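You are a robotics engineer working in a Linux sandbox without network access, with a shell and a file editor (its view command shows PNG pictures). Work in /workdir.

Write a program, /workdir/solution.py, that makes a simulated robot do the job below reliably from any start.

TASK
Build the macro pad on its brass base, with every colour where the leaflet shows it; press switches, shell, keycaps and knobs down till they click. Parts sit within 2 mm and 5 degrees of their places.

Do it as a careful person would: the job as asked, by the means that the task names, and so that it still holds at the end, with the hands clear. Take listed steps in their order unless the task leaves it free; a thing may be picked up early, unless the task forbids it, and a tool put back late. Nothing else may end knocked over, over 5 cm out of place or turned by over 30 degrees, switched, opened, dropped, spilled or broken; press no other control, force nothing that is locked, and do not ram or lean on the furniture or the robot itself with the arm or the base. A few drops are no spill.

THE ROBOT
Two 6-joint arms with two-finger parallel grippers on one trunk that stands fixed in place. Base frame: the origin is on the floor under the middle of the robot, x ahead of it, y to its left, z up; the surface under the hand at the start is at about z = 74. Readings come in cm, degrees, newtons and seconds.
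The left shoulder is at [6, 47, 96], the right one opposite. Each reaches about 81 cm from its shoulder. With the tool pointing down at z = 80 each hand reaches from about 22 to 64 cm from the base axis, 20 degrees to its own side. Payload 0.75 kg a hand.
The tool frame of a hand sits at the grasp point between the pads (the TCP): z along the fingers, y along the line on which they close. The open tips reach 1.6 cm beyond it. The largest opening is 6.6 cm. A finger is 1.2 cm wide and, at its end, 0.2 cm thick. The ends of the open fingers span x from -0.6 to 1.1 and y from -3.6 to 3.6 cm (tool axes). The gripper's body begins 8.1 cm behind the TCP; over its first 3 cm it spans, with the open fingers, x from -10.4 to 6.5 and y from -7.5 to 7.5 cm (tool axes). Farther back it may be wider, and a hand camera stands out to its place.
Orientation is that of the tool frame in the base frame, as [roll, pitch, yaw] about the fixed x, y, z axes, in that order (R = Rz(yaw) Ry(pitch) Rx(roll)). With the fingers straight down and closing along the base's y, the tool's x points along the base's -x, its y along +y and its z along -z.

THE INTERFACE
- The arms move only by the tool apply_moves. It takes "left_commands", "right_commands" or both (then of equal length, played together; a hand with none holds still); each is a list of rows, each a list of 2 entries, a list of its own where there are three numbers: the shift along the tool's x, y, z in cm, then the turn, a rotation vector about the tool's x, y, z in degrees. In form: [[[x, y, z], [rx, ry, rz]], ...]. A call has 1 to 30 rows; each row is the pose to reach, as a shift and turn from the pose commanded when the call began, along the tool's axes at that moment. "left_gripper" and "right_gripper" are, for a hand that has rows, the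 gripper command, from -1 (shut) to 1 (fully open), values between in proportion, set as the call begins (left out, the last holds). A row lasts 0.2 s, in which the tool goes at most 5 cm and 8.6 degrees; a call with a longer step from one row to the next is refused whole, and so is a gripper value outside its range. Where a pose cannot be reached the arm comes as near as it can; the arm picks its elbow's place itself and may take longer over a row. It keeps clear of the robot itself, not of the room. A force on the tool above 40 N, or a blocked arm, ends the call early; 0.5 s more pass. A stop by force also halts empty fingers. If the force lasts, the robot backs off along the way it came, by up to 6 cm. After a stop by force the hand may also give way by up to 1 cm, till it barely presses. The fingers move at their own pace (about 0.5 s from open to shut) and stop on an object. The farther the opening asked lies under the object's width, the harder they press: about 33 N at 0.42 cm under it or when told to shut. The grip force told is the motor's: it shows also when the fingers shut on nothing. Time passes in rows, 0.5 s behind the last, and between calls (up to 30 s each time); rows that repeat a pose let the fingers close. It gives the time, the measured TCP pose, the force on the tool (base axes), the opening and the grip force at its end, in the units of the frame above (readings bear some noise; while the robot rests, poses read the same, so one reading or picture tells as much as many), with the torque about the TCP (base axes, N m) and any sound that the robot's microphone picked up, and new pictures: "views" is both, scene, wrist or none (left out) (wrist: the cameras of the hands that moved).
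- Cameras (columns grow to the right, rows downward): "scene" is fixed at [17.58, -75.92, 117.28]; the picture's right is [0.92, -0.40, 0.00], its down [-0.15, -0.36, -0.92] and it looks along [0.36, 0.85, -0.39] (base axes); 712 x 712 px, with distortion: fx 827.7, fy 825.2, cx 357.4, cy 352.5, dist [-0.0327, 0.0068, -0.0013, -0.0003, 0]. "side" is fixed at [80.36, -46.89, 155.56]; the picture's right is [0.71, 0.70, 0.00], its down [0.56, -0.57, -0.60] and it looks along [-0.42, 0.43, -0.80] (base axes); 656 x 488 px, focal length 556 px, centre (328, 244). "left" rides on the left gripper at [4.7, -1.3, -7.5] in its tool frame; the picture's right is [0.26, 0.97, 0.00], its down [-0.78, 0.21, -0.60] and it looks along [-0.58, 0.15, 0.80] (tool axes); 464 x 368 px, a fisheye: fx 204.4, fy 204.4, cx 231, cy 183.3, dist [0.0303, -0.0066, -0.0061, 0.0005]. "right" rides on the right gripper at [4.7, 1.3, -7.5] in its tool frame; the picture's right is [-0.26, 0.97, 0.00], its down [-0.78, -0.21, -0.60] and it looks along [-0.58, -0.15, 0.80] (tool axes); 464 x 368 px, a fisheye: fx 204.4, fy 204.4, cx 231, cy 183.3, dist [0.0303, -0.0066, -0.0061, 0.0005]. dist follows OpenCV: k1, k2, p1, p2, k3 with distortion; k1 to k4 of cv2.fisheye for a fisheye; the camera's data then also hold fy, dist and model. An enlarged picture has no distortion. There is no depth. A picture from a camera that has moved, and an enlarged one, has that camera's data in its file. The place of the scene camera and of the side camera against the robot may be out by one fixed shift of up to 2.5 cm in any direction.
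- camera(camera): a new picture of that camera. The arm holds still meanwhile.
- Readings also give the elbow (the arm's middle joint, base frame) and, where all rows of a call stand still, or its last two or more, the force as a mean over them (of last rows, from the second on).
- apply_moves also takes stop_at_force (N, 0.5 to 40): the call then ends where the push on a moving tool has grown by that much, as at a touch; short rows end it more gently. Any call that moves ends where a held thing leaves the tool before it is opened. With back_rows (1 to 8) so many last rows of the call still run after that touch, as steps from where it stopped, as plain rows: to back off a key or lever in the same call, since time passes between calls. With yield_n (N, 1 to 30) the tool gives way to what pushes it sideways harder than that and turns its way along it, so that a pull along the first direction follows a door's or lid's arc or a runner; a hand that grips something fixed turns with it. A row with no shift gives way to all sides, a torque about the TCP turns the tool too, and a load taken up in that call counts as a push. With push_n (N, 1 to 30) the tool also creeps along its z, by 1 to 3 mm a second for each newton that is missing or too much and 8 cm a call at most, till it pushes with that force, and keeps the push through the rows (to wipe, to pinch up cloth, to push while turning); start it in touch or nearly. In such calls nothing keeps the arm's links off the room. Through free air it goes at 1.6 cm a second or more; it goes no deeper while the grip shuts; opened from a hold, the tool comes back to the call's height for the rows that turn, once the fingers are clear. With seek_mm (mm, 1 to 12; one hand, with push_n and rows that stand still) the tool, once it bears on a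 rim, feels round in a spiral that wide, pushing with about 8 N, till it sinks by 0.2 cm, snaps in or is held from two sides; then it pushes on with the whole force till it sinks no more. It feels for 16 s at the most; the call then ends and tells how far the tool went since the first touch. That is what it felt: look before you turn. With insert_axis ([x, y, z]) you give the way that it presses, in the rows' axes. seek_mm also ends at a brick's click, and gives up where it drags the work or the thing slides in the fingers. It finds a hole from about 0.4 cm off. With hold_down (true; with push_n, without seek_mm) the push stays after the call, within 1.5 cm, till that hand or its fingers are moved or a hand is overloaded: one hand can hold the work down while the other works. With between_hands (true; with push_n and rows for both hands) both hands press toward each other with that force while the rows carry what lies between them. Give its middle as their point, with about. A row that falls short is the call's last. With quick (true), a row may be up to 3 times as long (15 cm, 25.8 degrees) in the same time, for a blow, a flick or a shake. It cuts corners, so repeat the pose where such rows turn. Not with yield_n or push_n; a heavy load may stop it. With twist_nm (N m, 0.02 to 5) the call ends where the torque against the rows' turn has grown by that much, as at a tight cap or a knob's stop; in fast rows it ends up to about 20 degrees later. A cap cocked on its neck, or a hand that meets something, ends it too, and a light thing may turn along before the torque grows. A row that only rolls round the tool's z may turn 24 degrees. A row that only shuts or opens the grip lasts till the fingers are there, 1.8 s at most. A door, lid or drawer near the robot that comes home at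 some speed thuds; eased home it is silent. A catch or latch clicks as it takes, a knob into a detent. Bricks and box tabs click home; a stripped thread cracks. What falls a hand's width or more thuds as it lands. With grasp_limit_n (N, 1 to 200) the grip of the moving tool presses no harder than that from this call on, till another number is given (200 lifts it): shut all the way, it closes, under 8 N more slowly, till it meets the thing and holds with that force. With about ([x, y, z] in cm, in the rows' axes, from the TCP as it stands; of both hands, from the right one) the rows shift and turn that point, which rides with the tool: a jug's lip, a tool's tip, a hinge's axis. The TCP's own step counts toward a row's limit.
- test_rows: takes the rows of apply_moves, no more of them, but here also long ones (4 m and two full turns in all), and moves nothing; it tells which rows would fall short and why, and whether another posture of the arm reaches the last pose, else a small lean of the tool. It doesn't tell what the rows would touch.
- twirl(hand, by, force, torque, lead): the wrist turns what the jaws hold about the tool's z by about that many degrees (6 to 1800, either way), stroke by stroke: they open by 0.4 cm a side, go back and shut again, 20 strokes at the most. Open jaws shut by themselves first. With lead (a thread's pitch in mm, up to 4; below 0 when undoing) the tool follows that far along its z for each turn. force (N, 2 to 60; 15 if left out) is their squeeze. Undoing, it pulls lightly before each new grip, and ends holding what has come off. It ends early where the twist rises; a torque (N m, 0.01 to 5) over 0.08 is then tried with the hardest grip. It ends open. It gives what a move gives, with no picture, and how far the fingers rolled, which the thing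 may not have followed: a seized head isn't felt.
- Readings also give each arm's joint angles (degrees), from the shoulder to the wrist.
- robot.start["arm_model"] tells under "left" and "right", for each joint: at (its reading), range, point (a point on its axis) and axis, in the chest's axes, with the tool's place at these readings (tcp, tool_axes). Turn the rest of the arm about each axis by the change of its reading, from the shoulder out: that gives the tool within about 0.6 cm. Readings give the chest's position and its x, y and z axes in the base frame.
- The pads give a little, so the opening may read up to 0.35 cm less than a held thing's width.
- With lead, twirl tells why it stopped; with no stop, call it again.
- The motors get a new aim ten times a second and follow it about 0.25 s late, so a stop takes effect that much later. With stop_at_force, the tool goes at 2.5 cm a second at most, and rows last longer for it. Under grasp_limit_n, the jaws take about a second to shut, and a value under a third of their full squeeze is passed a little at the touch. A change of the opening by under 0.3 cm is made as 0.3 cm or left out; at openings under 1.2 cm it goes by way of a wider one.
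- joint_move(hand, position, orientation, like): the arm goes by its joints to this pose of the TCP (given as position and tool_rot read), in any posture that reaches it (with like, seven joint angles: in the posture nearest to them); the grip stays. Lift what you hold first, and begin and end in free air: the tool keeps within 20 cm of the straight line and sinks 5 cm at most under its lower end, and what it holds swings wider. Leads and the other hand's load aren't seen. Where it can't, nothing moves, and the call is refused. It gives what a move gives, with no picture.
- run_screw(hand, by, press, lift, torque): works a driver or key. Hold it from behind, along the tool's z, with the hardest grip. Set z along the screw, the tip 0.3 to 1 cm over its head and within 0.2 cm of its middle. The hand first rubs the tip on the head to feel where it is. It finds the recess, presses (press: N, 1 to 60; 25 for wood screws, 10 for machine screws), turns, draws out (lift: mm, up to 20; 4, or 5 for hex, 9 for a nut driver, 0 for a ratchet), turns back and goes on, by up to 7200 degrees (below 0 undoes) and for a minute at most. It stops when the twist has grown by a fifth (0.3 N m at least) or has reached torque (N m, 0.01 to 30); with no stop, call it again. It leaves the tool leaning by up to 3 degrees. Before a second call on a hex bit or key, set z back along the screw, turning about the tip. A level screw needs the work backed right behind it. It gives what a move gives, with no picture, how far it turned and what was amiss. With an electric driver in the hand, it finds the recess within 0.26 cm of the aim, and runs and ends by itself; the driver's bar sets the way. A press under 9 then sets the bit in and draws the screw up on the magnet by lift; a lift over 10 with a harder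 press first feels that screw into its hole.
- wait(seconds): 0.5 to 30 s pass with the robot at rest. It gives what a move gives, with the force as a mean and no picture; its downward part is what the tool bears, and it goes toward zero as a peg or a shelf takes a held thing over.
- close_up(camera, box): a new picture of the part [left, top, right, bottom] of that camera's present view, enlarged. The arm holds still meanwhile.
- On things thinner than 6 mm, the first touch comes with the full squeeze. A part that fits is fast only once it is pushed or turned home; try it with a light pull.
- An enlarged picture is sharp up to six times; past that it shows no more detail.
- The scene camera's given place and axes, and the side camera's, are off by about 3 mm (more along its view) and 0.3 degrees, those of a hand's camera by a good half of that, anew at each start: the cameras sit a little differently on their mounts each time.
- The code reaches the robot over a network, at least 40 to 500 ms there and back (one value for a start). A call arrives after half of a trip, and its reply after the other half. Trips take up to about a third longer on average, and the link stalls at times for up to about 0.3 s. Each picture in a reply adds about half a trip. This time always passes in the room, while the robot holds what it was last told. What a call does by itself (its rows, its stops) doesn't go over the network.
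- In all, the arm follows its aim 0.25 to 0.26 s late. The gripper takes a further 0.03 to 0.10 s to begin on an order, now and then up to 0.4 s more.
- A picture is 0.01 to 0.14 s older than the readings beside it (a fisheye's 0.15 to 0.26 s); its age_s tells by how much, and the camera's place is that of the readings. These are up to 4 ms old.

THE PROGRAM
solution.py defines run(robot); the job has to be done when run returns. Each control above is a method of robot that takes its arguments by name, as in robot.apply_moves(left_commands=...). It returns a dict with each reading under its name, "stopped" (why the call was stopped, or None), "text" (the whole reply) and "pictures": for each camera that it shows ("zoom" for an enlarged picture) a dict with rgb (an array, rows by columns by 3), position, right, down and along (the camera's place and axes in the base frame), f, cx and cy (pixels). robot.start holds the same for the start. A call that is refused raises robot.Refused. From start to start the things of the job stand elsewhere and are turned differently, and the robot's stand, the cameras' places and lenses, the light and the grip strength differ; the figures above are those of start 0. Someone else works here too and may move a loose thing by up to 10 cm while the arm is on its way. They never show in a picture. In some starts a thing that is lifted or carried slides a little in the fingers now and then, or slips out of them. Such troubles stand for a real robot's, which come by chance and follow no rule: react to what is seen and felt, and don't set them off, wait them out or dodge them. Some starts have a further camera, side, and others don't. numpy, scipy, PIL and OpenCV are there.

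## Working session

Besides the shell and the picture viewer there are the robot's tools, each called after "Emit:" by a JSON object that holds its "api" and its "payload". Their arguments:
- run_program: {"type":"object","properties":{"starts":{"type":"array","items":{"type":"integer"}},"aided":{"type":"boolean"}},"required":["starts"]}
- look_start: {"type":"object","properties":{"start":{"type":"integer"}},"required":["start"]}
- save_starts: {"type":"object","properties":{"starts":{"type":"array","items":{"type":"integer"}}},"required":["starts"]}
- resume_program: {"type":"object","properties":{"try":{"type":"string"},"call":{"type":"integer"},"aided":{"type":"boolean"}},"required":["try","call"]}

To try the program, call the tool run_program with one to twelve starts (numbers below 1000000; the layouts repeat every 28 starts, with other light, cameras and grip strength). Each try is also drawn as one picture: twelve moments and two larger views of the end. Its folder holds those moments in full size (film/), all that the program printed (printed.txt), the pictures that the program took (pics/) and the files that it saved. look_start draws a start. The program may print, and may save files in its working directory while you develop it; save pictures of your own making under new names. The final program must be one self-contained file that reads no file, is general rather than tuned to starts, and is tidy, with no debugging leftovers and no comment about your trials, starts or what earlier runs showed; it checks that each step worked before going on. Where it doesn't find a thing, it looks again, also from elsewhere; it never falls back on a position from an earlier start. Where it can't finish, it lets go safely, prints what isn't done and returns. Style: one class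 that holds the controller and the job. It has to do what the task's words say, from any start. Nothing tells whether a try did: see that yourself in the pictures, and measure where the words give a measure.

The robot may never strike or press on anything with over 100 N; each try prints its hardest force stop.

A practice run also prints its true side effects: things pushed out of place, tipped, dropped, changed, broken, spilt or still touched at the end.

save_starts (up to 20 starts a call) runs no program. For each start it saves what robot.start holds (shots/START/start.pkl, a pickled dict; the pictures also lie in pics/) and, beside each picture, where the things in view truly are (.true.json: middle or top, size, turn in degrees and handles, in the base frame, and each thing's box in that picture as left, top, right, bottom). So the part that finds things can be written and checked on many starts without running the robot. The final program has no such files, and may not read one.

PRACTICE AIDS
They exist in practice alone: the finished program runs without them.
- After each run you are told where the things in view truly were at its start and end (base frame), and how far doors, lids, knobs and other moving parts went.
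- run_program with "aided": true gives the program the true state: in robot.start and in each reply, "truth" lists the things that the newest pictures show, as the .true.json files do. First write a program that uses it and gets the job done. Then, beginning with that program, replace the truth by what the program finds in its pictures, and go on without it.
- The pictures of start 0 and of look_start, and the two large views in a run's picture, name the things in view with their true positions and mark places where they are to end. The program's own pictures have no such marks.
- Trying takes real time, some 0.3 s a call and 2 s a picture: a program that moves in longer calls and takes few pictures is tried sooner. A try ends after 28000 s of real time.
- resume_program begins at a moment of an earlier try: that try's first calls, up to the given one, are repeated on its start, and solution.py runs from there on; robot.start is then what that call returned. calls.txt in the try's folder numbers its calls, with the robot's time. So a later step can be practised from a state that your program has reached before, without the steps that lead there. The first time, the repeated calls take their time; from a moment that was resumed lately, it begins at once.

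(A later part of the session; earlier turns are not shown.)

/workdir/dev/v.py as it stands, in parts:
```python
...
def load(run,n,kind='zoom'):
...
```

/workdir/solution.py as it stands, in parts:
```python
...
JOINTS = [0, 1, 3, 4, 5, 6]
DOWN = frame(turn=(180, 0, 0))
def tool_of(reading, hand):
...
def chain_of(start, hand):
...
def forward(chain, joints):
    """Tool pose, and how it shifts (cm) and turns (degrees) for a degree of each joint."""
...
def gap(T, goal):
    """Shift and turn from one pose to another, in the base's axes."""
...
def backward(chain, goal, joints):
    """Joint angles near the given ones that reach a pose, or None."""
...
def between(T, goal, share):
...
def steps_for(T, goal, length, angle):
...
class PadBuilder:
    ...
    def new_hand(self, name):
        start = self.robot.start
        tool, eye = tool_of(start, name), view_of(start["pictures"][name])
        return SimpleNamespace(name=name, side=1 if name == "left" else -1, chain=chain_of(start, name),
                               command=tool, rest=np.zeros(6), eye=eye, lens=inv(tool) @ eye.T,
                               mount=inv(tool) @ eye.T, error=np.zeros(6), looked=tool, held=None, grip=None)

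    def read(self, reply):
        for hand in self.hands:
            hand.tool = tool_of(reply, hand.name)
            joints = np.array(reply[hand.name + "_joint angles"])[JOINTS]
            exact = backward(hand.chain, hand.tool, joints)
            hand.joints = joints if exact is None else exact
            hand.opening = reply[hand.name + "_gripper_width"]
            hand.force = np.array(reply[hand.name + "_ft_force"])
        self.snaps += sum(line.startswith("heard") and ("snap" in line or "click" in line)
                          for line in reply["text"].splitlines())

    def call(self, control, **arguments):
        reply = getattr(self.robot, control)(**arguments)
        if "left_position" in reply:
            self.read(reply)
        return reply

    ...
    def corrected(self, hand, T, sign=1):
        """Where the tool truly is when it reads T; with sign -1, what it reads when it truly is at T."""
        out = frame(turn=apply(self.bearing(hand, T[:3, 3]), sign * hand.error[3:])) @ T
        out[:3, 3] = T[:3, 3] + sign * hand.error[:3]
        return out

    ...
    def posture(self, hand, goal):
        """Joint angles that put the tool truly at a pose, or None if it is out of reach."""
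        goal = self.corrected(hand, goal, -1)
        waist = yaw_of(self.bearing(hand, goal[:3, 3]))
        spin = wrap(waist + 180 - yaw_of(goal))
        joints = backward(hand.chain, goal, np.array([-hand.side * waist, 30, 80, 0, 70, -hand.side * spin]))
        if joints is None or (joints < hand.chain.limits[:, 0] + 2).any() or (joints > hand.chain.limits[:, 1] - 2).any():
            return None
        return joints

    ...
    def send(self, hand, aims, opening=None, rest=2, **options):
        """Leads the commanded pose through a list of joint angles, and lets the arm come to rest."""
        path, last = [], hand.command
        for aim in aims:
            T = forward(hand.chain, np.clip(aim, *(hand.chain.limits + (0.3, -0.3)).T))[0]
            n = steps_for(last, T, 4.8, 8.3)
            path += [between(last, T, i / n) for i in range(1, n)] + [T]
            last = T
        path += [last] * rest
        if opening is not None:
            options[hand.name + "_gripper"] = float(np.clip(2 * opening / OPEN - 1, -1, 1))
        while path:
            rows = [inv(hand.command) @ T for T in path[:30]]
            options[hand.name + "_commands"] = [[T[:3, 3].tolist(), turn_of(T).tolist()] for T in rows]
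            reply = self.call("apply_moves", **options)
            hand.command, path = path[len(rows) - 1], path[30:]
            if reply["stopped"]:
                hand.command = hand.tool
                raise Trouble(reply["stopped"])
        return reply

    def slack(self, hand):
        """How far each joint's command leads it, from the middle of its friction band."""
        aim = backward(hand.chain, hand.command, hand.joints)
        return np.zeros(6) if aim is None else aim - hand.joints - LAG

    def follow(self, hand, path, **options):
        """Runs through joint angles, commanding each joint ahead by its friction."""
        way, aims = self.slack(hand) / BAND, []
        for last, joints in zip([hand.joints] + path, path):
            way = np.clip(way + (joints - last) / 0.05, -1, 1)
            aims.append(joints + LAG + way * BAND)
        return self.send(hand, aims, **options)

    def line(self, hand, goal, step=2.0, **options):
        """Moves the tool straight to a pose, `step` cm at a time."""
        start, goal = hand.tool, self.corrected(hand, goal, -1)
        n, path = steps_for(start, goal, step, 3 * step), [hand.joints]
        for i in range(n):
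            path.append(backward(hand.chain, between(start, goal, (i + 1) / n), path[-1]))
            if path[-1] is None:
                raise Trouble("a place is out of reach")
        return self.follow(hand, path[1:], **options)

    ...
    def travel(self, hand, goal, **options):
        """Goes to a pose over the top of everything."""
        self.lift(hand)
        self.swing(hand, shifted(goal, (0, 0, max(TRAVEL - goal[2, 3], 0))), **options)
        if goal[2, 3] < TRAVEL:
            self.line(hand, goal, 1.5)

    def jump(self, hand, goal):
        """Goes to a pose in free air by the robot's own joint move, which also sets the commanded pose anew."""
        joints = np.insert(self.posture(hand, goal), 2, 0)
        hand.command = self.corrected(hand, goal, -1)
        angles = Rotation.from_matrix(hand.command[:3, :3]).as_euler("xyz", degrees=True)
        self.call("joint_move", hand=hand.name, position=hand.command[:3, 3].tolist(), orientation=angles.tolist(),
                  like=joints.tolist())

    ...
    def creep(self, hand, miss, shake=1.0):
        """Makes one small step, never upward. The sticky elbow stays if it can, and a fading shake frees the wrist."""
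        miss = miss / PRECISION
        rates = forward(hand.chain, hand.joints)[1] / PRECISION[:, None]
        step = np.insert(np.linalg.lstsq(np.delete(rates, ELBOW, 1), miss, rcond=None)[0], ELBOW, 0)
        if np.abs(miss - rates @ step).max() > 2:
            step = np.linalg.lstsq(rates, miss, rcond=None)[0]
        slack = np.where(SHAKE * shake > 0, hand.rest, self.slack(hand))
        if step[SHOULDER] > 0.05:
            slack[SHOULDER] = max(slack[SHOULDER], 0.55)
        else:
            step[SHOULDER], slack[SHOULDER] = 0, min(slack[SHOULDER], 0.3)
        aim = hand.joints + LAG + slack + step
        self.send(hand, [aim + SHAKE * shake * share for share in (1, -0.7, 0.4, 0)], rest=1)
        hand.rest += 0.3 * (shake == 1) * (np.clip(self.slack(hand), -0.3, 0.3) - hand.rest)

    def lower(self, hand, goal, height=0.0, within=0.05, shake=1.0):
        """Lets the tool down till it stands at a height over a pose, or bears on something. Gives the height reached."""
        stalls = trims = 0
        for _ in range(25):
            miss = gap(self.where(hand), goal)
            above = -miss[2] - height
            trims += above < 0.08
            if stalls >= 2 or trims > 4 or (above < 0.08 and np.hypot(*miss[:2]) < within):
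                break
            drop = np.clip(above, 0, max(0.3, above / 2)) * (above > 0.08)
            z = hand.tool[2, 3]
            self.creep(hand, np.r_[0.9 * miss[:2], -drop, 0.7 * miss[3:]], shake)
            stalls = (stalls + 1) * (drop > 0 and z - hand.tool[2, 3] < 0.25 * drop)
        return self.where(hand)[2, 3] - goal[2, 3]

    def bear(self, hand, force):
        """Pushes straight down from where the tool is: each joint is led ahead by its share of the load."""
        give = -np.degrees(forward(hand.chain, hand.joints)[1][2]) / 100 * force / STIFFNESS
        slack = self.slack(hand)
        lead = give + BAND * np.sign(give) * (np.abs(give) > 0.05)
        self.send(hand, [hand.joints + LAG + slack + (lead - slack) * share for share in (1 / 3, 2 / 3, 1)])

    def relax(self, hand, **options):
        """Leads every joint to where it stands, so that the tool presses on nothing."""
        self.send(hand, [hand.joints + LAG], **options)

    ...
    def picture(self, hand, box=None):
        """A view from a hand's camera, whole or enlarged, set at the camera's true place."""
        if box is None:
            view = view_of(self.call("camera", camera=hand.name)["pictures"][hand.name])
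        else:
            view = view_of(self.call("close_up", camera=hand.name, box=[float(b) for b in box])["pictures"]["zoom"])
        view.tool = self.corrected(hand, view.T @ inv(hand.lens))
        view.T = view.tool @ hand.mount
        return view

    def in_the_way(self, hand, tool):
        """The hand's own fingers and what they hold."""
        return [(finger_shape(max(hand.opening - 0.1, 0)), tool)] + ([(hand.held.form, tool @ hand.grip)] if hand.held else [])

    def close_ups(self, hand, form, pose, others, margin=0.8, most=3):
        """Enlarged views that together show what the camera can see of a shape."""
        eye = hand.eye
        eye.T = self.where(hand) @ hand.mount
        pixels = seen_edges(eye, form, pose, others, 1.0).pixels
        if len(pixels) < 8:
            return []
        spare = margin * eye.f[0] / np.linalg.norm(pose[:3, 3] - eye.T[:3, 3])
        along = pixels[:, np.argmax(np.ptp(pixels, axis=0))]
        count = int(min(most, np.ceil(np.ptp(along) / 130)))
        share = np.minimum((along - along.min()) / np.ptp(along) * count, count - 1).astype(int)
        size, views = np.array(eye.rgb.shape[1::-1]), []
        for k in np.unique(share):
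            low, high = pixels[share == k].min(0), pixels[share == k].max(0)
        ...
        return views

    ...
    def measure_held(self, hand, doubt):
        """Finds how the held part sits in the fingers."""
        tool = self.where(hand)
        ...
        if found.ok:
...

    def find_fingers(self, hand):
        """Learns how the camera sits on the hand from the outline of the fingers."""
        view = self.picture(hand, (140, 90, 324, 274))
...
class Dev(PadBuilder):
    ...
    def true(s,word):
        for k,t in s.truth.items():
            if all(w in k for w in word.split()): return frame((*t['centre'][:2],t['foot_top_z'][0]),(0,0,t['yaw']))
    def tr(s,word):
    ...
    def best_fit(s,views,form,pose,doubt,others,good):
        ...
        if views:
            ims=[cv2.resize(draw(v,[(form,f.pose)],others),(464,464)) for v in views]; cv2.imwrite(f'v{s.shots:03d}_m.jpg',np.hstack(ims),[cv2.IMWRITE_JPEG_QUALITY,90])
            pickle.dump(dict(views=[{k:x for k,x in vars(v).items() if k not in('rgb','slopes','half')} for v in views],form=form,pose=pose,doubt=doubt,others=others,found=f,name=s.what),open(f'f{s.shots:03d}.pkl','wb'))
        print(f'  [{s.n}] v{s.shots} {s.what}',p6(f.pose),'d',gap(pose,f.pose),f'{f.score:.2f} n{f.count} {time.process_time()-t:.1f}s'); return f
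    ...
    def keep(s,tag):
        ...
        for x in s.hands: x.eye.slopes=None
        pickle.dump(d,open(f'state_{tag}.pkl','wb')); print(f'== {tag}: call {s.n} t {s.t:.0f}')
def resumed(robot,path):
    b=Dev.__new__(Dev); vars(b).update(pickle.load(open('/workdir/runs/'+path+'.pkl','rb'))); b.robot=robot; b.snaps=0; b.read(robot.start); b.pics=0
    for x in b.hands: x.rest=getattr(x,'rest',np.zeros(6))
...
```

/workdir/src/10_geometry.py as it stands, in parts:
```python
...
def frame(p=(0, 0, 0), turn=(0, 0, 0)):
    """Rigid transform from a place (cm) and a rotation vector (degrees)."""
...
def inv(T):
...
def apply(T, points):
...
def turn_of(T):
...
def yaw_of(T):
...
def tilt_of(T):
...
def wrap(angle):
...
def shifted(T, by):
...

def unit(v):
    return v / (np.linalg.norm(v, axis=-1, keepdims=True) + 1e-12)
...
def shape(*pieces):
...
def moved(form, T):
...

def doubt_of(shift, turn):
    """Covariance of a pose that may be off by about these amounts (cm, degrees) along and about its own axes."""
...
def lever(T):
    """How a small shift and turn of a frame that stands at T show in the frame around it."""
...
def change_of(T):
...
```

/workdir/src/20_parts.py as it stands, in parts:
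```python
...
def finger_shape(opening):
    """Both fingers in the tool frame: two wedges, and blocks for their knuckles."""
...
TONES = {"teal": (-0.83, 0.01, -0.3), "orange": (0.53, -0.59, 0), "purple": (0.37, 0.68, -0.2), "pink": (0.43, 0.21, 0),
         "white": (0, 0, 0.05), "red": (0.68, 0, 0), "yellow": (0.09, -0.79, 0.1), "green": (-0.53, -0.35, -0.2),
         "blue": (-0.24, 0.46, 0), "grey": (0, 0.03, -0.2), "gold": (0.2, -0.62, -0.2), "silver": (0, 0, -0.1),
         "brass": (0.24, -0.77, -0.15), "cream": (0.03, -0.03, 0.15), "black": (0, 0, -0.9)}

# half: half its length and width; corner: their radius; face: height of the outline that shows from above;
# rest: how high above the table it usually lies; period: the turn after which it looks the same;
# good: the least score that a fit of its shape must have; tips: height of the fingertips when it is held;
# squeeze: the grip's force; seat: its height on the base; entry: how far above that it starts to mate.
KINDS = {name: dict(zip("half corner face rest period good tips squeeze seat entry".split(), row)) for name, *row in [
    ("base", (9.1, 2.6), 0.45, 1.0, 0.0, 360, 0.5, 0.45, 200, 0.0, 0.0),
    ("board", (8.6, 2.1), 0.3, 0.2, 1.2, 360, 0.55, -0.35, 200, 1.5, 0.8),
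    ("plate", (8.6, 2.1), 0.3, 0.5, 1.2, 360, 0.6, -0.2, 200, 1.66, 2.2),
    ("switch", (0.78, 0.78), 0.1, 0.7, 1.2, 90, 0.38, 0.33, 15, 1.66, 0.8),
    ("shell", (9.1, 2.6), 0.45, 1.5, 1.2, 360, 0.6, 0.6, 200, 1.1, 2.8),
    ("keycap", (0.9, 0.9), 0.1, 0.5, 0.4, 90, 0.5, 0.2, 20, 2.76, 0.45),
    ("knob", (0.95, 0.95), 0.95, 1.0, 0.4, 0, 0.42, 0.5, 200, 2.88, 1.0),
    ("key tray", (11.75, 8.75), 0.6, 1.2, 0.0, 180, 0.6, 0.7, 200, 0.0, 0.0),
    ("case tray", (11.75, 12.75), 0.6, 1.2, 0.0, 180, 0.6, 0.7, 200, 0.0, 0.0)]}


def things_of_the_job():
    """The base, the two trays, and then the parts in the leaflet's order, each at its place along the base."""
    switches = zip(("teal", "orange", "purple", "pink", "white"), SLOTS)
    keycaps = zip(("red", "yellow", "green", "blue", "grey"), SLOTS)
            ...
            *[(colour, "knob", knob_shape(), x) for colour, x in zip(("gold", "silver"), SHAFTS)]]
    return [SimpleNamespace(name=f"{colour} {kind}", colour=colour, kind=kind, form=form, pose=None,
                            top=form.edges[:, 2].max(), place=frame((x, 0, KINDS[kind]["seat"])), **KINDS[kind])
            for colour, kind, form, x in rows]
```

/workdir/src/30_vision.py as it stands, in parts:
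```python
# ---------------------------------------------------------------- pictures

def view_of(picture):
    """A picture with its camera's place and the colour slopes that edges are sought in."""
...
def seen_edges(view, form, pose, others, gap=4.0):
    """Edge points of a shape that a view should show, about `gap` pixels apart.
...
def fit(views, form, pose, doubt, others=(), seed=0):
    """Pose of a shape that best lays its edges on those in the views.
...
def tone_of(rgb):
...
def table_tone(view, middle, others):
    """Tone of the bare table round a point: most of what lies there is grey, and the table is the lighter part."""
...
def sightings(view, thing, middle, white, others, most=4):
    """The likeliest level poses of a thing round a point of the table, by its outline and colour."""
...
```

View /workdir/tmp/a.png

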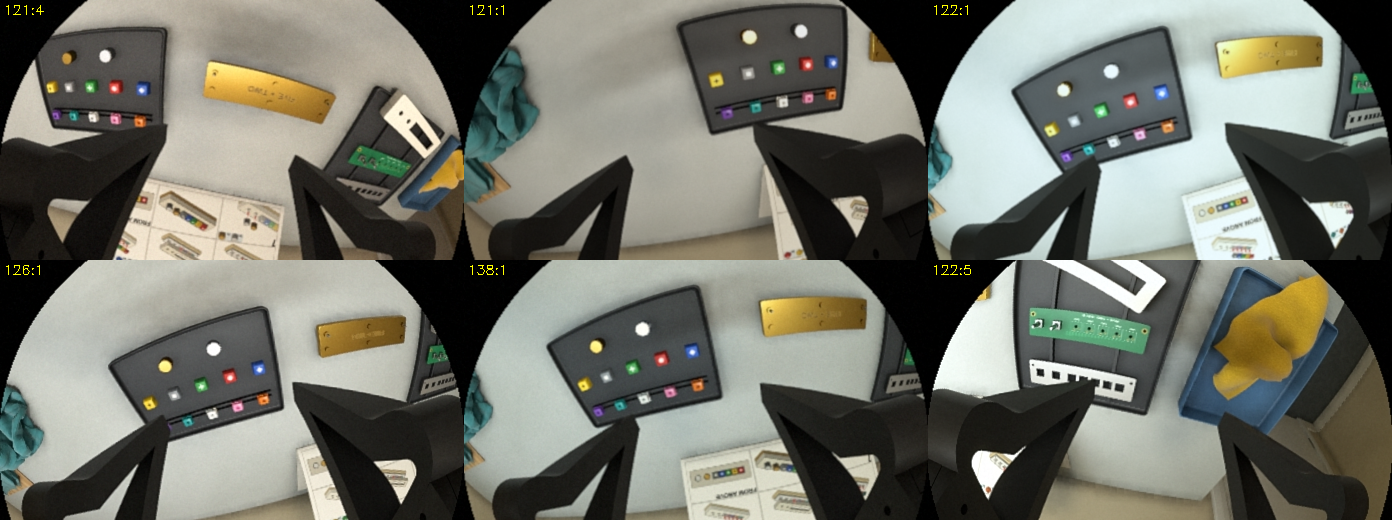

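```bash
cd /workdir && for r in 021 026 029; do echo == $r; grep -E "^(F |touch|grip|TRUE|   SOUND)" runs/${r}_start9/printed.txt | cut -c1-130 | head -42; done; grep -B3 "^F 8" runs/029_start9/printed.txt | cut -c1-120; grep -B4 "^F 8" runs/026_start9/printed.txt | tail -6 | cut -c1-120
```

```text
== 021
grip 4.09 [-2.8  0.5  3.3] [ 0.02 -0.   -0.01 -0.04 -0.31  0.14]
F 6 [ 0.06  0.04  0.05 -0.03  0.26  0.13] [ 1.4 -3.  11.4] 4.09
TRUE board [0.  0.  1.5 0. ] tilt 0 base [ 28.4  -1.7 -90. ]
grip 4.09 [0.1 0.9 2.5] [ 0.11 -0.02  0.04 -0.19 -0.08 -0.22]
F 6 [ 0.04  0.04  0.06 -0.17  0.48 -0.12] [ 2.  -2.7 13.6] 4.09
F 12 [ 0.04  0.04  0.06 -0.07  0.38 -0.12] [ 1.9 -4.2 17.3] 4.09
TRUE plate [0.1 0.  1.7 0. ] tilt 0 base [ 28.4  -1.7 -90. ]
== 026
grip 1.49 [-2.5 -2.1  1.6] [-0.24 -0.14 -0.28] [-0.21 -0.21 -0.28]
touch [ 0.08 -0.07 -0.03 -0.77 -1.48  0.12] [-0.8 -3.7  2.5] 0.0
   SOUND 300 heard: snap
F 8 [ 0.09 -0.09 -0.11 -0.77 -1.48  0.12] [ 0.9  2.  15.1] 0.0
TRUE pink switch [-0.6  0.   1.4  0. ] tilt 0 base [ 28.4  -1.7 -90. ]
grip 1.46 [0.8 0.2 9.5] [-0.06  0.03 -0.06] [ 0.05  0.03 -0.09]
touch [ 0.13 -0.1   0.05 -0.57 -1.04 -0.01] [-1.5 -3.   0.7] 0.0
   SOUND 355 heard: snap
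F 8 [ 0.2  -0.13 -0.08 -0.47 -1.04  0.09] [ 0.9  1.4 14.7] 0.0
TRUE white switch [ 1.3 -0.1  1.4  0. ] tilt 0 base [ 28.4  -1.7 -90. ]
grip 5.12 [-0.5 -0.2  2.3] [-0.05  0.01 -0.18] [ 0.08  0.01 -0.2 ]
F 8 [-0.07  0.11  0.08 -0.26  0.9   0.13] [ 2.1 -1.  18.9] 5.12
   SOUND 404 heard: snap
F 14 [-0.14  0.11  0.01 -0.26  0.91  0.13] [ 0.4  0.2 21.8] 5.12
TRUE shell [0.  0.  1.2 0. ] tilt 0 base [ 28.4  -1.8 -90. ]
== 029
grip 1.71 [2.2 2.6 0. ] [-0.04  0.03 -0.18] [ 0.04  0.06 -0.21]
F 8 [-0.02 -0.03 -0.09 -0.09 -0.51 -0.02] [-0.3 -0.5 12. ] 1.71
   SOUND 444 heard: snap
F 14 [-0.02  0.03 -0.19  0.11 -0.51  0.18] [ 0.7  1.3 18.7] 1.71
TRUE red keycap [-6.4 -0.1  2.8  0. ] tilt 0 base [ 28.4  -1.8 -90. ]
grip 1.71 [-0.1  0.4  1.2] [0.   0.04 0.02] [0.02 0.04 0.02]
F 8 [ 0.02  0.11 -0.2   0.02 -0.21 -0.12] [ 1.8  4.8 13. ] 1.71
   SOUND 486 heard: snap
F 14 [ 0.08  0.1  -0.4   0.12 -0.11 -0.02] [ 1.7  5.6 18.9] 1.71
TRUE yellow keycap [-4.5  0.   2.8  0. ] tilt 0 base [ 28.4  -1.8 -90. ]
grip 1.8 [-1.5 -1.4  0.4] [-0.03  0.02  0.08] [-0.    0.03  0.08]
F 8 [-0.1   0.03  0.08  0.09  0.01 -0.1 ] [ 2.5  2.1 15.2] 1.8
   SOUND 529 heard: snap
F 14 [-0.07  0.04 -0.11  0.19  0.11  0.  ] [ 2.5  4.  17.9] 1.8
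TRUE gold knob [ 3.9  0.   2.9 -2. ] tilt 0 base [ 28.4  -1.8 -90. ]
    [ 0.03  0.02  0.49  0.01 -0.31  0.08] [-0.5 -0.9  0.6] 1.71
    [-0.02 -0.03  0.23 -0.09 -0.2  -0.11] [-3.5 -6.7  1.2] 1.71
    [ 0.01 -0.03  0.07 -0.09 -0.51 -0.02] [-1.7 -5.7  0.3] 1.71
F 8 [-0.02 -0.03 -0.09 -0.09 -0.51 -0.02] [-0.3 -0.5 12. ] 1.71
--
    [-0.12  0.24  0.38  0.22  0.29 -0.02] [ 0.1 -0.4  0.2] 1.71
    [-0.13  0.18  0.33  0.12  0.29 -0.11] [-1.7 -3.5  7.2] 1.71
    [-0.13  0.19  0.34  0.12  0.09 -0.02] [-3.3 -5.6  6.8] 1.71
F 8 [ 0.02  0.11 -0.2   0.02 -0.21 -0.12] [ 1.8  4.8 13. ] 1.71
--
    [-0.09  0.01  0.11 -0.11  0.21 -0.09] [-0.2 -1.1  4.7] 1.8
    [-0.14  0.05  0.11 -0.01  0.31  0.01] [-1.3 -2.8  6.6] 1.8
    [-0.11  0.05  0.11 -0.01  0.11  0.  ] [-2.4 -2.6  4.7] 1.8
F 8 [-0.1   0.03  0.08  0.09  0.01 -0.1 ] [ 2.5  2.1 15.2] 1.8
--
    [-0.06  0.08  0.16 -0.27  0.8   0.23] [-1.3  5.3  5.3] 5.12
    [-0.03  0.09  0.11 -0.37  0.8   0.23] [-2.4 10.2  7.1] 5.12
    [-0.04  0.09  0.1  -0.36  0.8   0.13] [-1.4  7.5  9.2] 5.12
    [-0.03  0.09  0.1  -0.26  0.8   0.13] [-2.1  9.6  9.6] 5.12
F 8 [-0.07  0.11  0.08 -0.26  0.9   0.13] [ 2.1 -1.  18.9] 5.12
```

```bash
cd /workdir && cp src/40_builder.py tmp/40_old.py && python3 - <<'E'
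s=open('src/20_parts.py').read()
a=s.index('# half: half its length'); b=s.index('def things_of_the_job')
s=s[:a]+'''# half: half its length and width; corner: their radius; face: height of the outline that shows from above;
# rest: how high above the table it usually lies; period: the turn after which it looks the same;
# good: the least score that a fit of its shape must have; tips: height of the fingertips that hold it;
# squeeze: their force; seat: its height on the base; entry: how far above that it starts to mate;
# free: how near to its seat it must slide unforced; button: where a fingertip presses it till it clicks.
KINDS = {name: dict(zip("half corner face rest period good tips squeeze seat entry free button".split(), row))
         for name, *row in [
    ("base", (9.1, 2.6), 0.45, 1.0, 0.0, 360, 0.5, 0.5, 200, 0.0, 0.0, 0.0, None),
    ("case tray", (11.75, 12.75), 0.6, 1.2, 0.0, 180, 0.55, 0.75, 200, 0.0, 0.0, 0.0, None),
    ("key tray", (11.75, 8.75), 0.6, 1.2, 0.0, 180, 0.55, 0.75, 200, 0.0, 0.0, 0.0, None),
    ("board", (8.6, 2.1), 0.3, 0.2, 1.2, 360, 0.55, -0.35, 200, 1.5, 0.8, 0.3, None),
    ("plate", (8.6, 2.1), 0.3, 0.5, 1.2, 360, 0.6, -0.15, 200, 1.66, 2.2, 0.4, None),
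    ("switch", (0.78, 0.78), 0.1, 0.7, 1.2, 90, 0.38, 0.35, 15, 1.66, 0.8, 0.45, (0, 0, 1.52)),
    ("shell", (9.1, 2.6), 0.45, 1.5, 1.2, 360, 0.6, 0.65, 200, 1.1, 2.8, 0.6, (0, -1.8, 1.6)),
    ("keycap", (0.9, 0.9), 0.1, 0.5, 0.4, 90, 0.5, 0.25, 20, 2.76, 0.45, 0.7, (0, 0, 1.17)),
    ("knob", (0.95, 0.95), 0.95, 1.0, 0.4, 0, 0.42, 0.55, 200, 2.88, 1.0, 0.65, (0, 0, 1.5))]}


'''+s[b:]
s=s.replace('"gold": (0.2, -0.62, -0.2)','"gold": (0.13, -0.42, -0.1)')
s=s.replace('''form=form, pose=None,
                            top=form.edges[:, 2].max(), place=frame((x, 0, KINDS[kind]["seat"])), **KINDS[kind])''','''form=form, pose=None, known=False,
                            small=KINDS[kind]["half"][0] < 2, top=form.edges[:, 2].max(), hauled=np.zeros(3),
                            place=frame((x, 0, KINDS[kind]["seat"])), **KINDS[kind])''')
open('src/20_parts.py','w').write(s)
s=open('src/10_geometry.py').read()
s=s.replace('''def doubt_of(''','''def clearance(form, points):
    """About how far the nearest of the points lies outside the solids of a shape."""
    return min((points @ s.planes[:, :3].T + s.planes[:, 3]).max(1).min() for s in form.solids)


def doubt_of(''')
s=s.replace('''def unit(''','''def levelled(T, z):
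    return frame((*T[:2, 3], z), (0, 0, yaw_of(T)))


def apart(a, b):
    """Distance between two places, seen from above."""
    return np.hypot(a[0] - b[0], a[1] - b[1])


def unit(''')
open('src/10_geometry.py','w').write(s)
s=open('src/30_vision.py').read()
s=s.rstrip()+'''


def colour_seen(views, thing, pose, white, others, colours):
    """Which of some colours a thing has, judged where it doesn't glare."""
    pixels = []
    for view in views:
        mask = np.zeros(view.rgb.shape[:2], np.uint8)
        rim = seen_edges(view, thing.form, pose, others).pixels
        if len(rim) > 2:
            cv2.fillConvexPoly(mask, cv2.convexHull(rim.astype(np.int32)), 1)
            pixels.append(view.rgb[cv2.erode(mask, np.ones((7, 7))) > 0])
    pixels = np.vstack(pixels)
    weight = np.where(pixels.max(1) < 235, 1, 0.05)
    hue = (weight @ tone_of(pixels) / (weight.sum() + 1e-9) - white)[:2]
    return min(colours, key=lambda colour: np.linalg.norm(hue - 0.8 * np.array(TONES[colour][:2])))
'''
open('src/30_vision.py','w').write(s)
E
cat > src/40_builder.py <<'E'
# ---------------------------------------------------------------- the job

TABLE = 74.0
TRAVEL = TABLE + 8.5
WORKPLACE = frame((28.4, -1.7, TABLE), (0, 0, -90))         # both hands reach the pad here, pointing down
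LOOKOUTS = [(x, y) for x in (30, 43, 55) for y in (-6, 10, 25, 40)]     # of the left hand; the right one mirrors them
TIP = np.array([0.385, 0.0, 1.52])                          # middle of the fingertips in the tool frame
OPEN = 6.6
WRIST = 20.0                                                # how far the wrist lies behind the tool
REACH = 57.3                                                # farthest that a wrist works from its shoulder
TRIES = 6

# A joint comes to rest this far (degrees) behind its command: the middle and half the width of its friction band.
LAG = np.array([-0.06, -1.15, -0.3, 0.0, 0.0, 0.0])
BAND = np.array([0.11, 1.25, 0.3, 0.15, 0.27, 0.2])
SHAKE = np.array([0.4, 0, 0, 0.8, 1.0, 0.8])
STIFFNESS = np.array([4.3, 4.3, 4.3, 2.1, 2.1, 2.1])        # N m per degree
SHOULDER, ELBOW, SPIN = 1, 2, 5
PRECISION = np.array([0.015, 0.015, 0.2, 0.7, 0.7, 0.3])    # how nearly a fine step should meet its pose

Trouble = RuntimeError


def grasp(tips, turn, lean=0):
    """Tool pose with the fingertips at a point, the camera's side at a yaw, and the wrist leaning to that side."""
    return frame(tips, (0, 0, turn)) @ frame(turn=(0, lean, 0)) @ DOWN @ frame(-TIP)


class PadBuilder:
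    """Drags the base to where both hands reach it, builds the pad there, and puts pad and trays back.

    One Kalman filter holds the places of all things and the error of each hand's readings.
    """

    def __init__(self, robot):
        self.robot = robot
        self.left, self.right = self.hands = [self.new_hand(name) for name in ("left", "right")]
        self.things = things_of_the_job()
        self.pad, self.case_tray, self.key_tray, *self.parts = self.things
        for k, item in enumerate(self.hands + self.things):
            item.block = slice(6 * k, 6 * k + 6)
        self.doubt = np.kron(np.eye(2 + len(self.things)), doubt_of(0.4, 2.5))
        self.home = None
        self.snaps = 0
        self.read(robot.start)

    # ------------------------------------------------------------ readings and frames

    def new_hand(self, name):
        start = self.robot.start
        tool, eye = tool_of(start, name), view_of(start["pictures"][name])
        return SimpleNamespace(name=name, side=1 if name == "left" else -1, chain=chain_of(start, name),
                               command=tool, rest=np.zeros(6), eye=eye, lens=inv(tool) @ eye.T,
                               mount=inv(tool) @ eye.T, error=np.zeros(6), looked=tool, white=None,
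                               held=None, grip=None)

    def read(self, reply):
        for hand in self.hands:
            hand.tool = tool_of(reply, hand.name)
            joints = np.array(reply[hand.name + "_joint angles"])[JOINTS]
            exact = backward(hand.chain, hand.tool, joints)
            hand.joints = joints if exact is None else exact
            hand.opening = reply[hand.name + "_gripper_width"]
        self.snaps += sum(line.startswith("heard") and ("snap" in line or "click" in line)
                          for line in reply["text"].splitlines())

    def call(self, control, **arguments):
        try:
            reply = getattr(self.robot, control)(**arguments)
        except self.robot.Refused as refusal:
            raise Trouble(f"{control} was refused: {refusal}") from refusal
        if "left_position" in reply:
            self.read(reply)
        return reply

    def other(self, hand):
        return self.right if hand is self.left else self.left

    def hand_for(self, thing):
        return self.right if thing.small or thing is self.key_tray else self.left

    @staticmethod
    def bearing(hand, p):
        out = p - hand.chain.points[SHOULDER]
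        return frame(turn=(0, 0, np.degrees(np.arctan2(out[1], out[0]))))

    def corrected(self, hand, T, sign=1):
        """Where the tool truly is when it reads T; with sign -1, what it reads when it truly is at T."""
        out = frame(turn=apply(self.bearing(hand, T[:3, 3]), sign * hand.error[3:])) @ T
        out[:3, 3] = T[:3, 3] + sign * hand.error[:3]
        return out

    def where(self, hand):
        return self.corrected(hand, hand.tool)

    def posture(self, hand, goal):
        """Joint angles that put the tool truly at a pose, or None if it is out of reach."""
        goal = self.corrected(hand, goal, -1)
        waist = yaw_of(self.bearing(hand, goal[:3, 3]))
        spin = wrap(waist + 180 - yaw_of(goal))
        joints = backward(hand.chain, goal, np.array([-hand.side * waist, 30, 80, 0, 70, -hand.side * spin]))
        low, high = hand.chain.limits.T
        return joints if joints is not None and (low + 2 < joints).all() and (joints < high - 2).all() else None

    def reaches(self, hand, goal):
        """Whether a hand can work at a pose, with room left for corrections."""
        if apart(apply(goal, (0, 0, -WRIST)), hand.chain.points[SHOULDER]) > REACH:
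            return False
        joints = self.posture(hand, goal)
        return joints is not None and abs(joints[SPIN]) < 165

    # ------------------------------------------------------------ moving

    def send(self, hand, aims, opening=None, rest=2, **options):
        """Leads the commanded pose through a list of joint angles, and lets the arm come to rest."""
        path, last = [], hand.command
        for aim in aims:
            T = forward(hand.chain, np.clip(aim, *(hand.chain.limits + (0.3, -0.3)).T))[0]
            n = steps_for(last, T, 4.8, 8.3)
            path += [between(last, T, i / n) for i in range(1, n)] + [T]
            last = T
        path += [last] * rest
        if opening is not None:
            options[hand.name + "_gripper"] = float(np.clip(2 * opening / OPEN - 1, -1, 1))
        while path:
            rows = [inv(hand.command) @ T for T in path[:30]]
            options[hand.name + "_commands"] = [[T[:3, 3].tolist(), turn_of(T).tolist()] for T in rows]
            reply = self.call("apply_moves", **options)
            hand.command, path = path[len(rows) - 1], path[30:]
            if reply["stopped"]:
                hand.command = hand.tool
                raise Trouble(reply["stopped"])

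    def slack(self, hand):
        """How far each joint's command leads it, from the middle of its friction band."""
        aim = backward(hand.chain, hand.command, hand.joints)
        return np.zeros(6) if aim is None else aim - hand.joints - LAG

    def follow(self, hand, path, **options):
        """Runs through joint angles, commanding each joint ahead by its friction."""
        way, aims = self.slack(hand) / BAND, []
        for last, joints in zip([hand.joints] + path, path):
            way = np.clip(way + (joints - last) / 0.05, -1, 1)
            aims.append(joints + LAG + way * BAND)
        self.send(hand, aims, **options)

    def line(self, hand, goal, step=2.0, **options):
        """Moves the tool straight to a pose, `step` cm at a time."""
        start, goal = hand.tool, self.corrected(hand, goal, -1)
        n, path = steps_for(start, goal, step, 3 * step), [hand.joints]
        for i in range(n):
            path.append(backward(hand.chain, between(start, goal, (i + 1) / n), path[-1]))
            if path[-1] is None:
                raise Trouble("a place is out of reach")
        self.follow(hand, path[1:], **options)

    def swing(self, hand, goal, **options):
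        """Moves the tool to a pose by its joints, starting and ending gently and not dipping on the way."""
        end = self.posture(hand, goal)
        if end is None:
            raise Trouble("a place is out of reach")
        n, path = int(np.ceil(np.max(np.abs(end - hand.joints) / (2.5, 2.5, 4, 5, 5, 5)))) + 1, []
        for share in (1 - np.cos(np.pi * np.arange(1, n + 1) / n)) / 2:
            joints = hand.joints + share * (end - hand.joints)
            T = forward(hand.chain, joints)[0]
            T[2, 3] = max(T[2, 3], (1 - share) * hand.tool[2, 3] + share * (goal[2, 3] - hand.error[2]))
            raised = backward(hand.chain, T, joints)
            path.append(joints if raised is None else raised)
        self.follow(hand, path, **options)

    def rise(self, hand, by, step=0.7):
        self.line(hand, shifted(self.where(hand), (0, 0, by)), step)

    def travel(self, hand, goal, **options):
        """Goes to a pose over the top of everything."""
        if self.where(hand)[2, 3] < TRAVEL - 0.5:
            self.rise(hand, TRAVEL - self.where(hand)[2, 3], 1.5)
        self.swing(hand, shifted(goal, (0, 0, max(TRAVEL - goal[2, 3], 0))), **options)
        if goal[2, 3] < TRAVEL:
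            self.line(hand, goal, 1.5)

    def jump(self, hand, goal):
        """Goes to a pose in free air by the robot's own joint move, which also sets the commanded pose anew."""
        joints = self.posture(hand, goal)
        joints = hand.joints if joints is None else joints
        goal = forward(hand.chain, joints)[0]
        angles = Rotation.from_matrix(goal[:3, :3]).as_euler("xyz", degrees=True)
        self.call("joint_move", hand=hand.name, position=goal[:3, 3].tolist(), orientation=angles.tolist(),
                  like=np.insert(joints, 2, 0).tolist())
        hand.command = goal

    @staticmethod
    def parking(hand):
        return grasp((31, 33 * hand.side, TABLE + 17), 90 * hand.side)

    def park(self, hand):
        if np.linalg.norm(gap(hand.tool, self.parking(hand))[:3]) > 4:
            self.travel(hand, self.parking(hand))

    def fingers(self, hand, opening, **options):
        self.send(hand, [], opening=opening, rest=4, **options)

    def creep(self, hand, miss, shake=1.0):
        """Makes one small step, never upward. The sticky elbow stays if it can, and a fading shake frees the wrist."""
        miss = miss / PRECISION
        rates = forward(hand.chain, hand.joints)[1] / PRECISION[:, None]
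        step = np.insert(np.linalg.lstsq(np.delete(rates, ELBOW, 1), miss, rcond=None)[0], ELBOW, 0)
        if np.abs(miss - rates @ step).max() > 2:
            step = np.linalg.lstsq(rates, miss, rcond=None)[0]
        slack = np.where(SHAKE * shake > 0, hand.rest, self.slack(hand))
        if step[SHOULDER] > 0.05:
            slack[SHOULDER] = max(slack[SHOULDER], 0.55)
        else:
            step[SHOULDER], slack[SHOULDER] = 0, min(slack[SHOULDER], 0.3)
        aim = hand.joints + LAG + slack + step
        self.send(hand, [aim + SHAKE * shake * share for share in (1, -0.7, 0.4, 0)], rest=1)
        hand.rest += 0.3 * (shake == 1) * (np.clip(self.slack(hand), -0.3, 0.3) - hand.rest)

    def lower(self, hand, goal, height=0.0, within=0.05, shake=1.0):
        """Lets the tool down till it stands at a height over a pose, or bears on something. Gives the height reached."""
        stalls = trims = 0
        for _ in range(25):
            miss = gap(self.where(hand), goal)
            above = -miss[2] - height
            trims += above < 0.08
            if stalls >= 2 or trims > 4 or (above < 0.08 and np.hypot(*miss[:2]) < within):
                break
            drop = np.clip(above, 0, max(0.3, above / 2)) * (above > 0.08)
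            z = hand.tool[2, 3]
            self.creep(hand, np.r_[0.9 * miss[:2], -drop, 0.7 * miss[3:]], shake)
            stalls = (stalls + 1) * (drop > 0 and z - hand.tool[2, 3] < 0.25 * drop)
        return self.where(hand)[2, 3] - goal[2, 3]

    def bear(self, hand, force):
        """Pushes straight down from where the tool is: each joint is led ahead by its share of the load."""
        give = -np.degrees(forward(hand.chain, hand.joints)[1][2]) / 100 * force / STIFFNESS
        slack = self.slack(hand)
        lead = give + BAND * np.sign(give) * (np.abs(give) > 0.05)
        self.send(hand, [hand.joints + LAG + slack + (lead - slack) * share for share in (1 / 3, 2 / 3, 1)])

    def relax(self, hand):
        """Leads every joint to where it stands, so that the tool presses on nothing."""
        self.send(hand, [hand.joints + LAG])

    # ------------------------------------------------------------ measuring

    def picture(self, hand, box=None):
        """A view from a hand's camera, whole or enlarged, set at the camera's true place."""
        if box is None:
            view = view_of(self.call("camera", camera=hand.name)["pictures"][hand.name])
        else:
            view = view_of(self.call("close_up", camera=hand.name, box=[float(b) for b in box])["pictures"]["zoom"])
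        view.reading = view.T @ inv(hand.lens)
        view.T = self.corrected(hand, view.reading) @ hand.mount
        return view

    def in_the_way(self, hand):
        """The hand's own fingers and what they hold."""
        tool = self.where(hand)
        held = [(hand.held.form, tool @ hand.grip)] if hand.held else []
        return [(finger_shape(max(hand.opening - 0.1, 0)), tool)] + held

    def close_ups(self, hand, form, pose, others, margin, most=3):
        """Enlarged views that together show what the camera can see of a shape."""
        eye = hand.eye
        eye.T = self.where(hand) @ hand.mount
        pixels = seen_edges(eye, form, pose, others, 1.0).pixels
        if len(pixels) < 8:
            return []
        spare = margin * eye.f[0] / np.linalg.norm(pose[:3, 3] - eye.T[:3, 3])
        along = pixels[:, np.argmax(np.ptp(pixels, axis=0))]
        count = int(min(most, np.ceil(np.ptp(along) / 130)))
        share = np.minimum((along - along.min()) / np.ptp(along) * count, count - 1).astype(int)
        size, views = np.array(eye.rgb.shape[1::-1]), []
        for k in np.unique(share):
            low, high = pixels[share == k].min(0), pixels[share == k].max(0)
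            half = np.clip((high - low).max() / 2 + spare, 39, 110)
            middle = np.clip((low + high) / 2, half, size - half)
            views.append(self.picture(hand, np.r_[middle - half, middle + half]))
        return views

    def match(self, hand, thing, views, pose, doubt, others, most=6):
        """The best of a few fits of a thing to views; `ok` tells whether its shape and colour are there."""
        fits = []
        while len(fits) < 2 or (len(fits) < most and max(f.score for f in fits) < thing.good + 0.1):
            fits.append(fit(views, thing.form, pose, doubt, others, len(fits)))
        found = max(fits, key=lambda f: f.score)
        found.ok = found.score > thing.good
        if found.ok and thing.small:
            colours = [each.colour for each in self.things if each.kind == thing.kind]
            found.ok = colour_seen(views, thing, found.pose, hand.white, others, colours) == thing.colour
        if not thing.period:
            found.pose = found.pose @ frame(turn=(0, 0, yaw_of(pose) - yaw_of(found.pose)))
        return found

    def suppose(self, thing, pose, shift, turn):
        """Forgets what was known of a thing's place, for a new guess that may be off by about these amounts."""
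        thing.pose = pose
        self.doubt[thing.block] = self.doubt[:, thing.block] = 0
        self.doubt[thing.block, thing.block] = doubt_of(shift, turn)

    def expect(self, hand, thing):
        """How all errors bear on where a hand's camera sees a thing, and the covariance of that."""
        way = gap(hand.looked, hand.tool)
        self.doubt[hand.block, hand.block] += doubt_of(0.016, 0.05) * (np.linalg.norm(way[:3]) + np.linalg.norm(way[3:]) / 10)
        hand.looked, p = hand.tool, self.where(hand)[:3, 3]
        effect = np.zeros((6, len(self.doubt)))
        effect[:, thing.block] = np.eye(6)
        effect[:, hand.block] = -lever(inv(thing.pose) @ frame(p))
        effect[:, hand.block][:, 3:] = effect[:, hand.block][:, 3:] @ self.bearing(hand, p)[:3, :3]
        return effect, effect @ self.doubt @ effect.T + doubt_of(0.02, 0.15)

    def learn(self, hand, thing, found):
        """Shares what a fit has shown between the hand's error and the places of the things."""
        effect, doubt = self.expect(hand, thing)
        gain = self.doubt @ effect.T @ np.linalg.inv(doubt)
        change = gain @ change_of(inv(thing.pose) @ found.pose)
        self.doubt -= gain @ (doubt - found.doubt) @ gain.T
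        for each in self.hands:
            each.error += change[each.block]
        for each in self.things:
            if each.pose is not None:
                each.pose = each.pose @ frame(*change[each.block].reshape(2, 3))

    def measure(self, hand, thing):
        """Looks closely at a thing where it should be. Tells whether it is there."""
        doubt, others = self.expect(hand, thing)[1], self.in_the_way(hand)
        views = self.close_ups(hand, thing.form, thing.pose, others, 0.3 + 2.5 * np.sqrt(doubt[:2, :2].max()))
        found = self.match(hand, thing, views, thing.pose, doubt, others)
        if found.ok:
            self.learn(hand, thing, found)
        return found.ok

    def insist(self, hand, thing):
        thing.known = self.measure(hand, thing)
        if not thing.known:
            raise Trouble(f"the {thing.name} isn't where it was")

    def measure_grip(self, hand):
        """Finds how the held part sits in the fingers."""
        tool, part = self.where(hand), hand.held
        others = self.in_the_way(hand)[:1]
        views = self.close_ups(hand, part.form, tool @ hand.grip, others, 0.5, 2)
        for view in views:
            view.T = tool @ hand.mount
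        for doubt in doubt_of(0.1, 1.3), doubt_of((0.35, 0.1, 0.35), (2, 8, 2)):
            found = self.match(hand, part, views, tool @ hand.grip, doubt, others)
            if found.ok:
                hand.grip = inv(tool) @ found.pose
                return
        raise Trouble(f"the {part.name} doesn't sit in the fingers as it should")

    def find_fingers(self, hand):
        """Learns how the camera sits on the hand from the outline of the fingers."""
        self.fingers(hand, 3.0)
        view = self.picture(hand, (140, 90, 324, 274))
        found = fit([view], finger_shape(hand.opening), view.T @ inv(hand.mount), doubt_of(0.2, 0.2))
        if found.score > 0.35:
            hand.mount = inv(found.pose) @ view.T

    # ------------------------------------------------------------ finding

    def look_out(self, hand, middle):
        """A whole view with a point of the table in the part that the fingers leave free, if the arm gets there."""
        for lean in (10, 20, 30, 40):
            goal = self.bearing(hand, middle) @ grasp((0, 0, 0), 180, lean)
            goal[:3, 3] = middle - goal[:3, :3] @ (hand.mount[:3, 3] + (-5, 0, 29.5))
            joints = self.posture(hand, goal)
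            if joints is not None and joints[ELBOW] > 25:
                self.park(self.other(hand))
                self.travel(hand, goal, opening=None if hand.held else OPEN)
                view = self.picture(hand)
                hand.white = table_tone(view, middle, self.in_the_way(hand))
                return view
        return None

    def confirm(self, hand, thing, guess):
        """Checks a sighting in enlarged views, every way round that the thing may lie, and notes its place."""
        def suppose(pose):
            stands = not thing.rest
            tilt = 0.05 if stands else 1 if thing.small else 3
            self.suppose(thing, levelled(pose, TABLE + thing.rest), (5, 5, 0.02 if stands else 0.5), (tilt, tilt, 10))

        suppose(guess)
        prior, others = self.expect(hand, thing)[1], self.in_the_way(hand)
        views = self.close_ups(hand, thing.form, guess, others, 1.5)
        turns = {self.case_tray.kind: (0, 90), "board": (0, 180), "plate": (0, 180), "shell": (0, 180)}
        fits = []
        for turn in turns.get(thing.kind, (0,)):
            pose = guess @ frame(turn=(0, 0, turn))
            if thing is self.pad or 0 < thing.period < 360:
                period = min(thing.period, 180)
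                pose = pose @ frame(turn=(0, 0, period * np.round(wrap(yaw_of(WORKPLACE) - yaw_of(pose)) / period)))
            elif not thing.period:
                pose = frame(pose[:3, 3]) @ frame(turn=turn_of(WORKPLACE))
            ray = apply(inv(pose), hand.eye.T[:3, 3])
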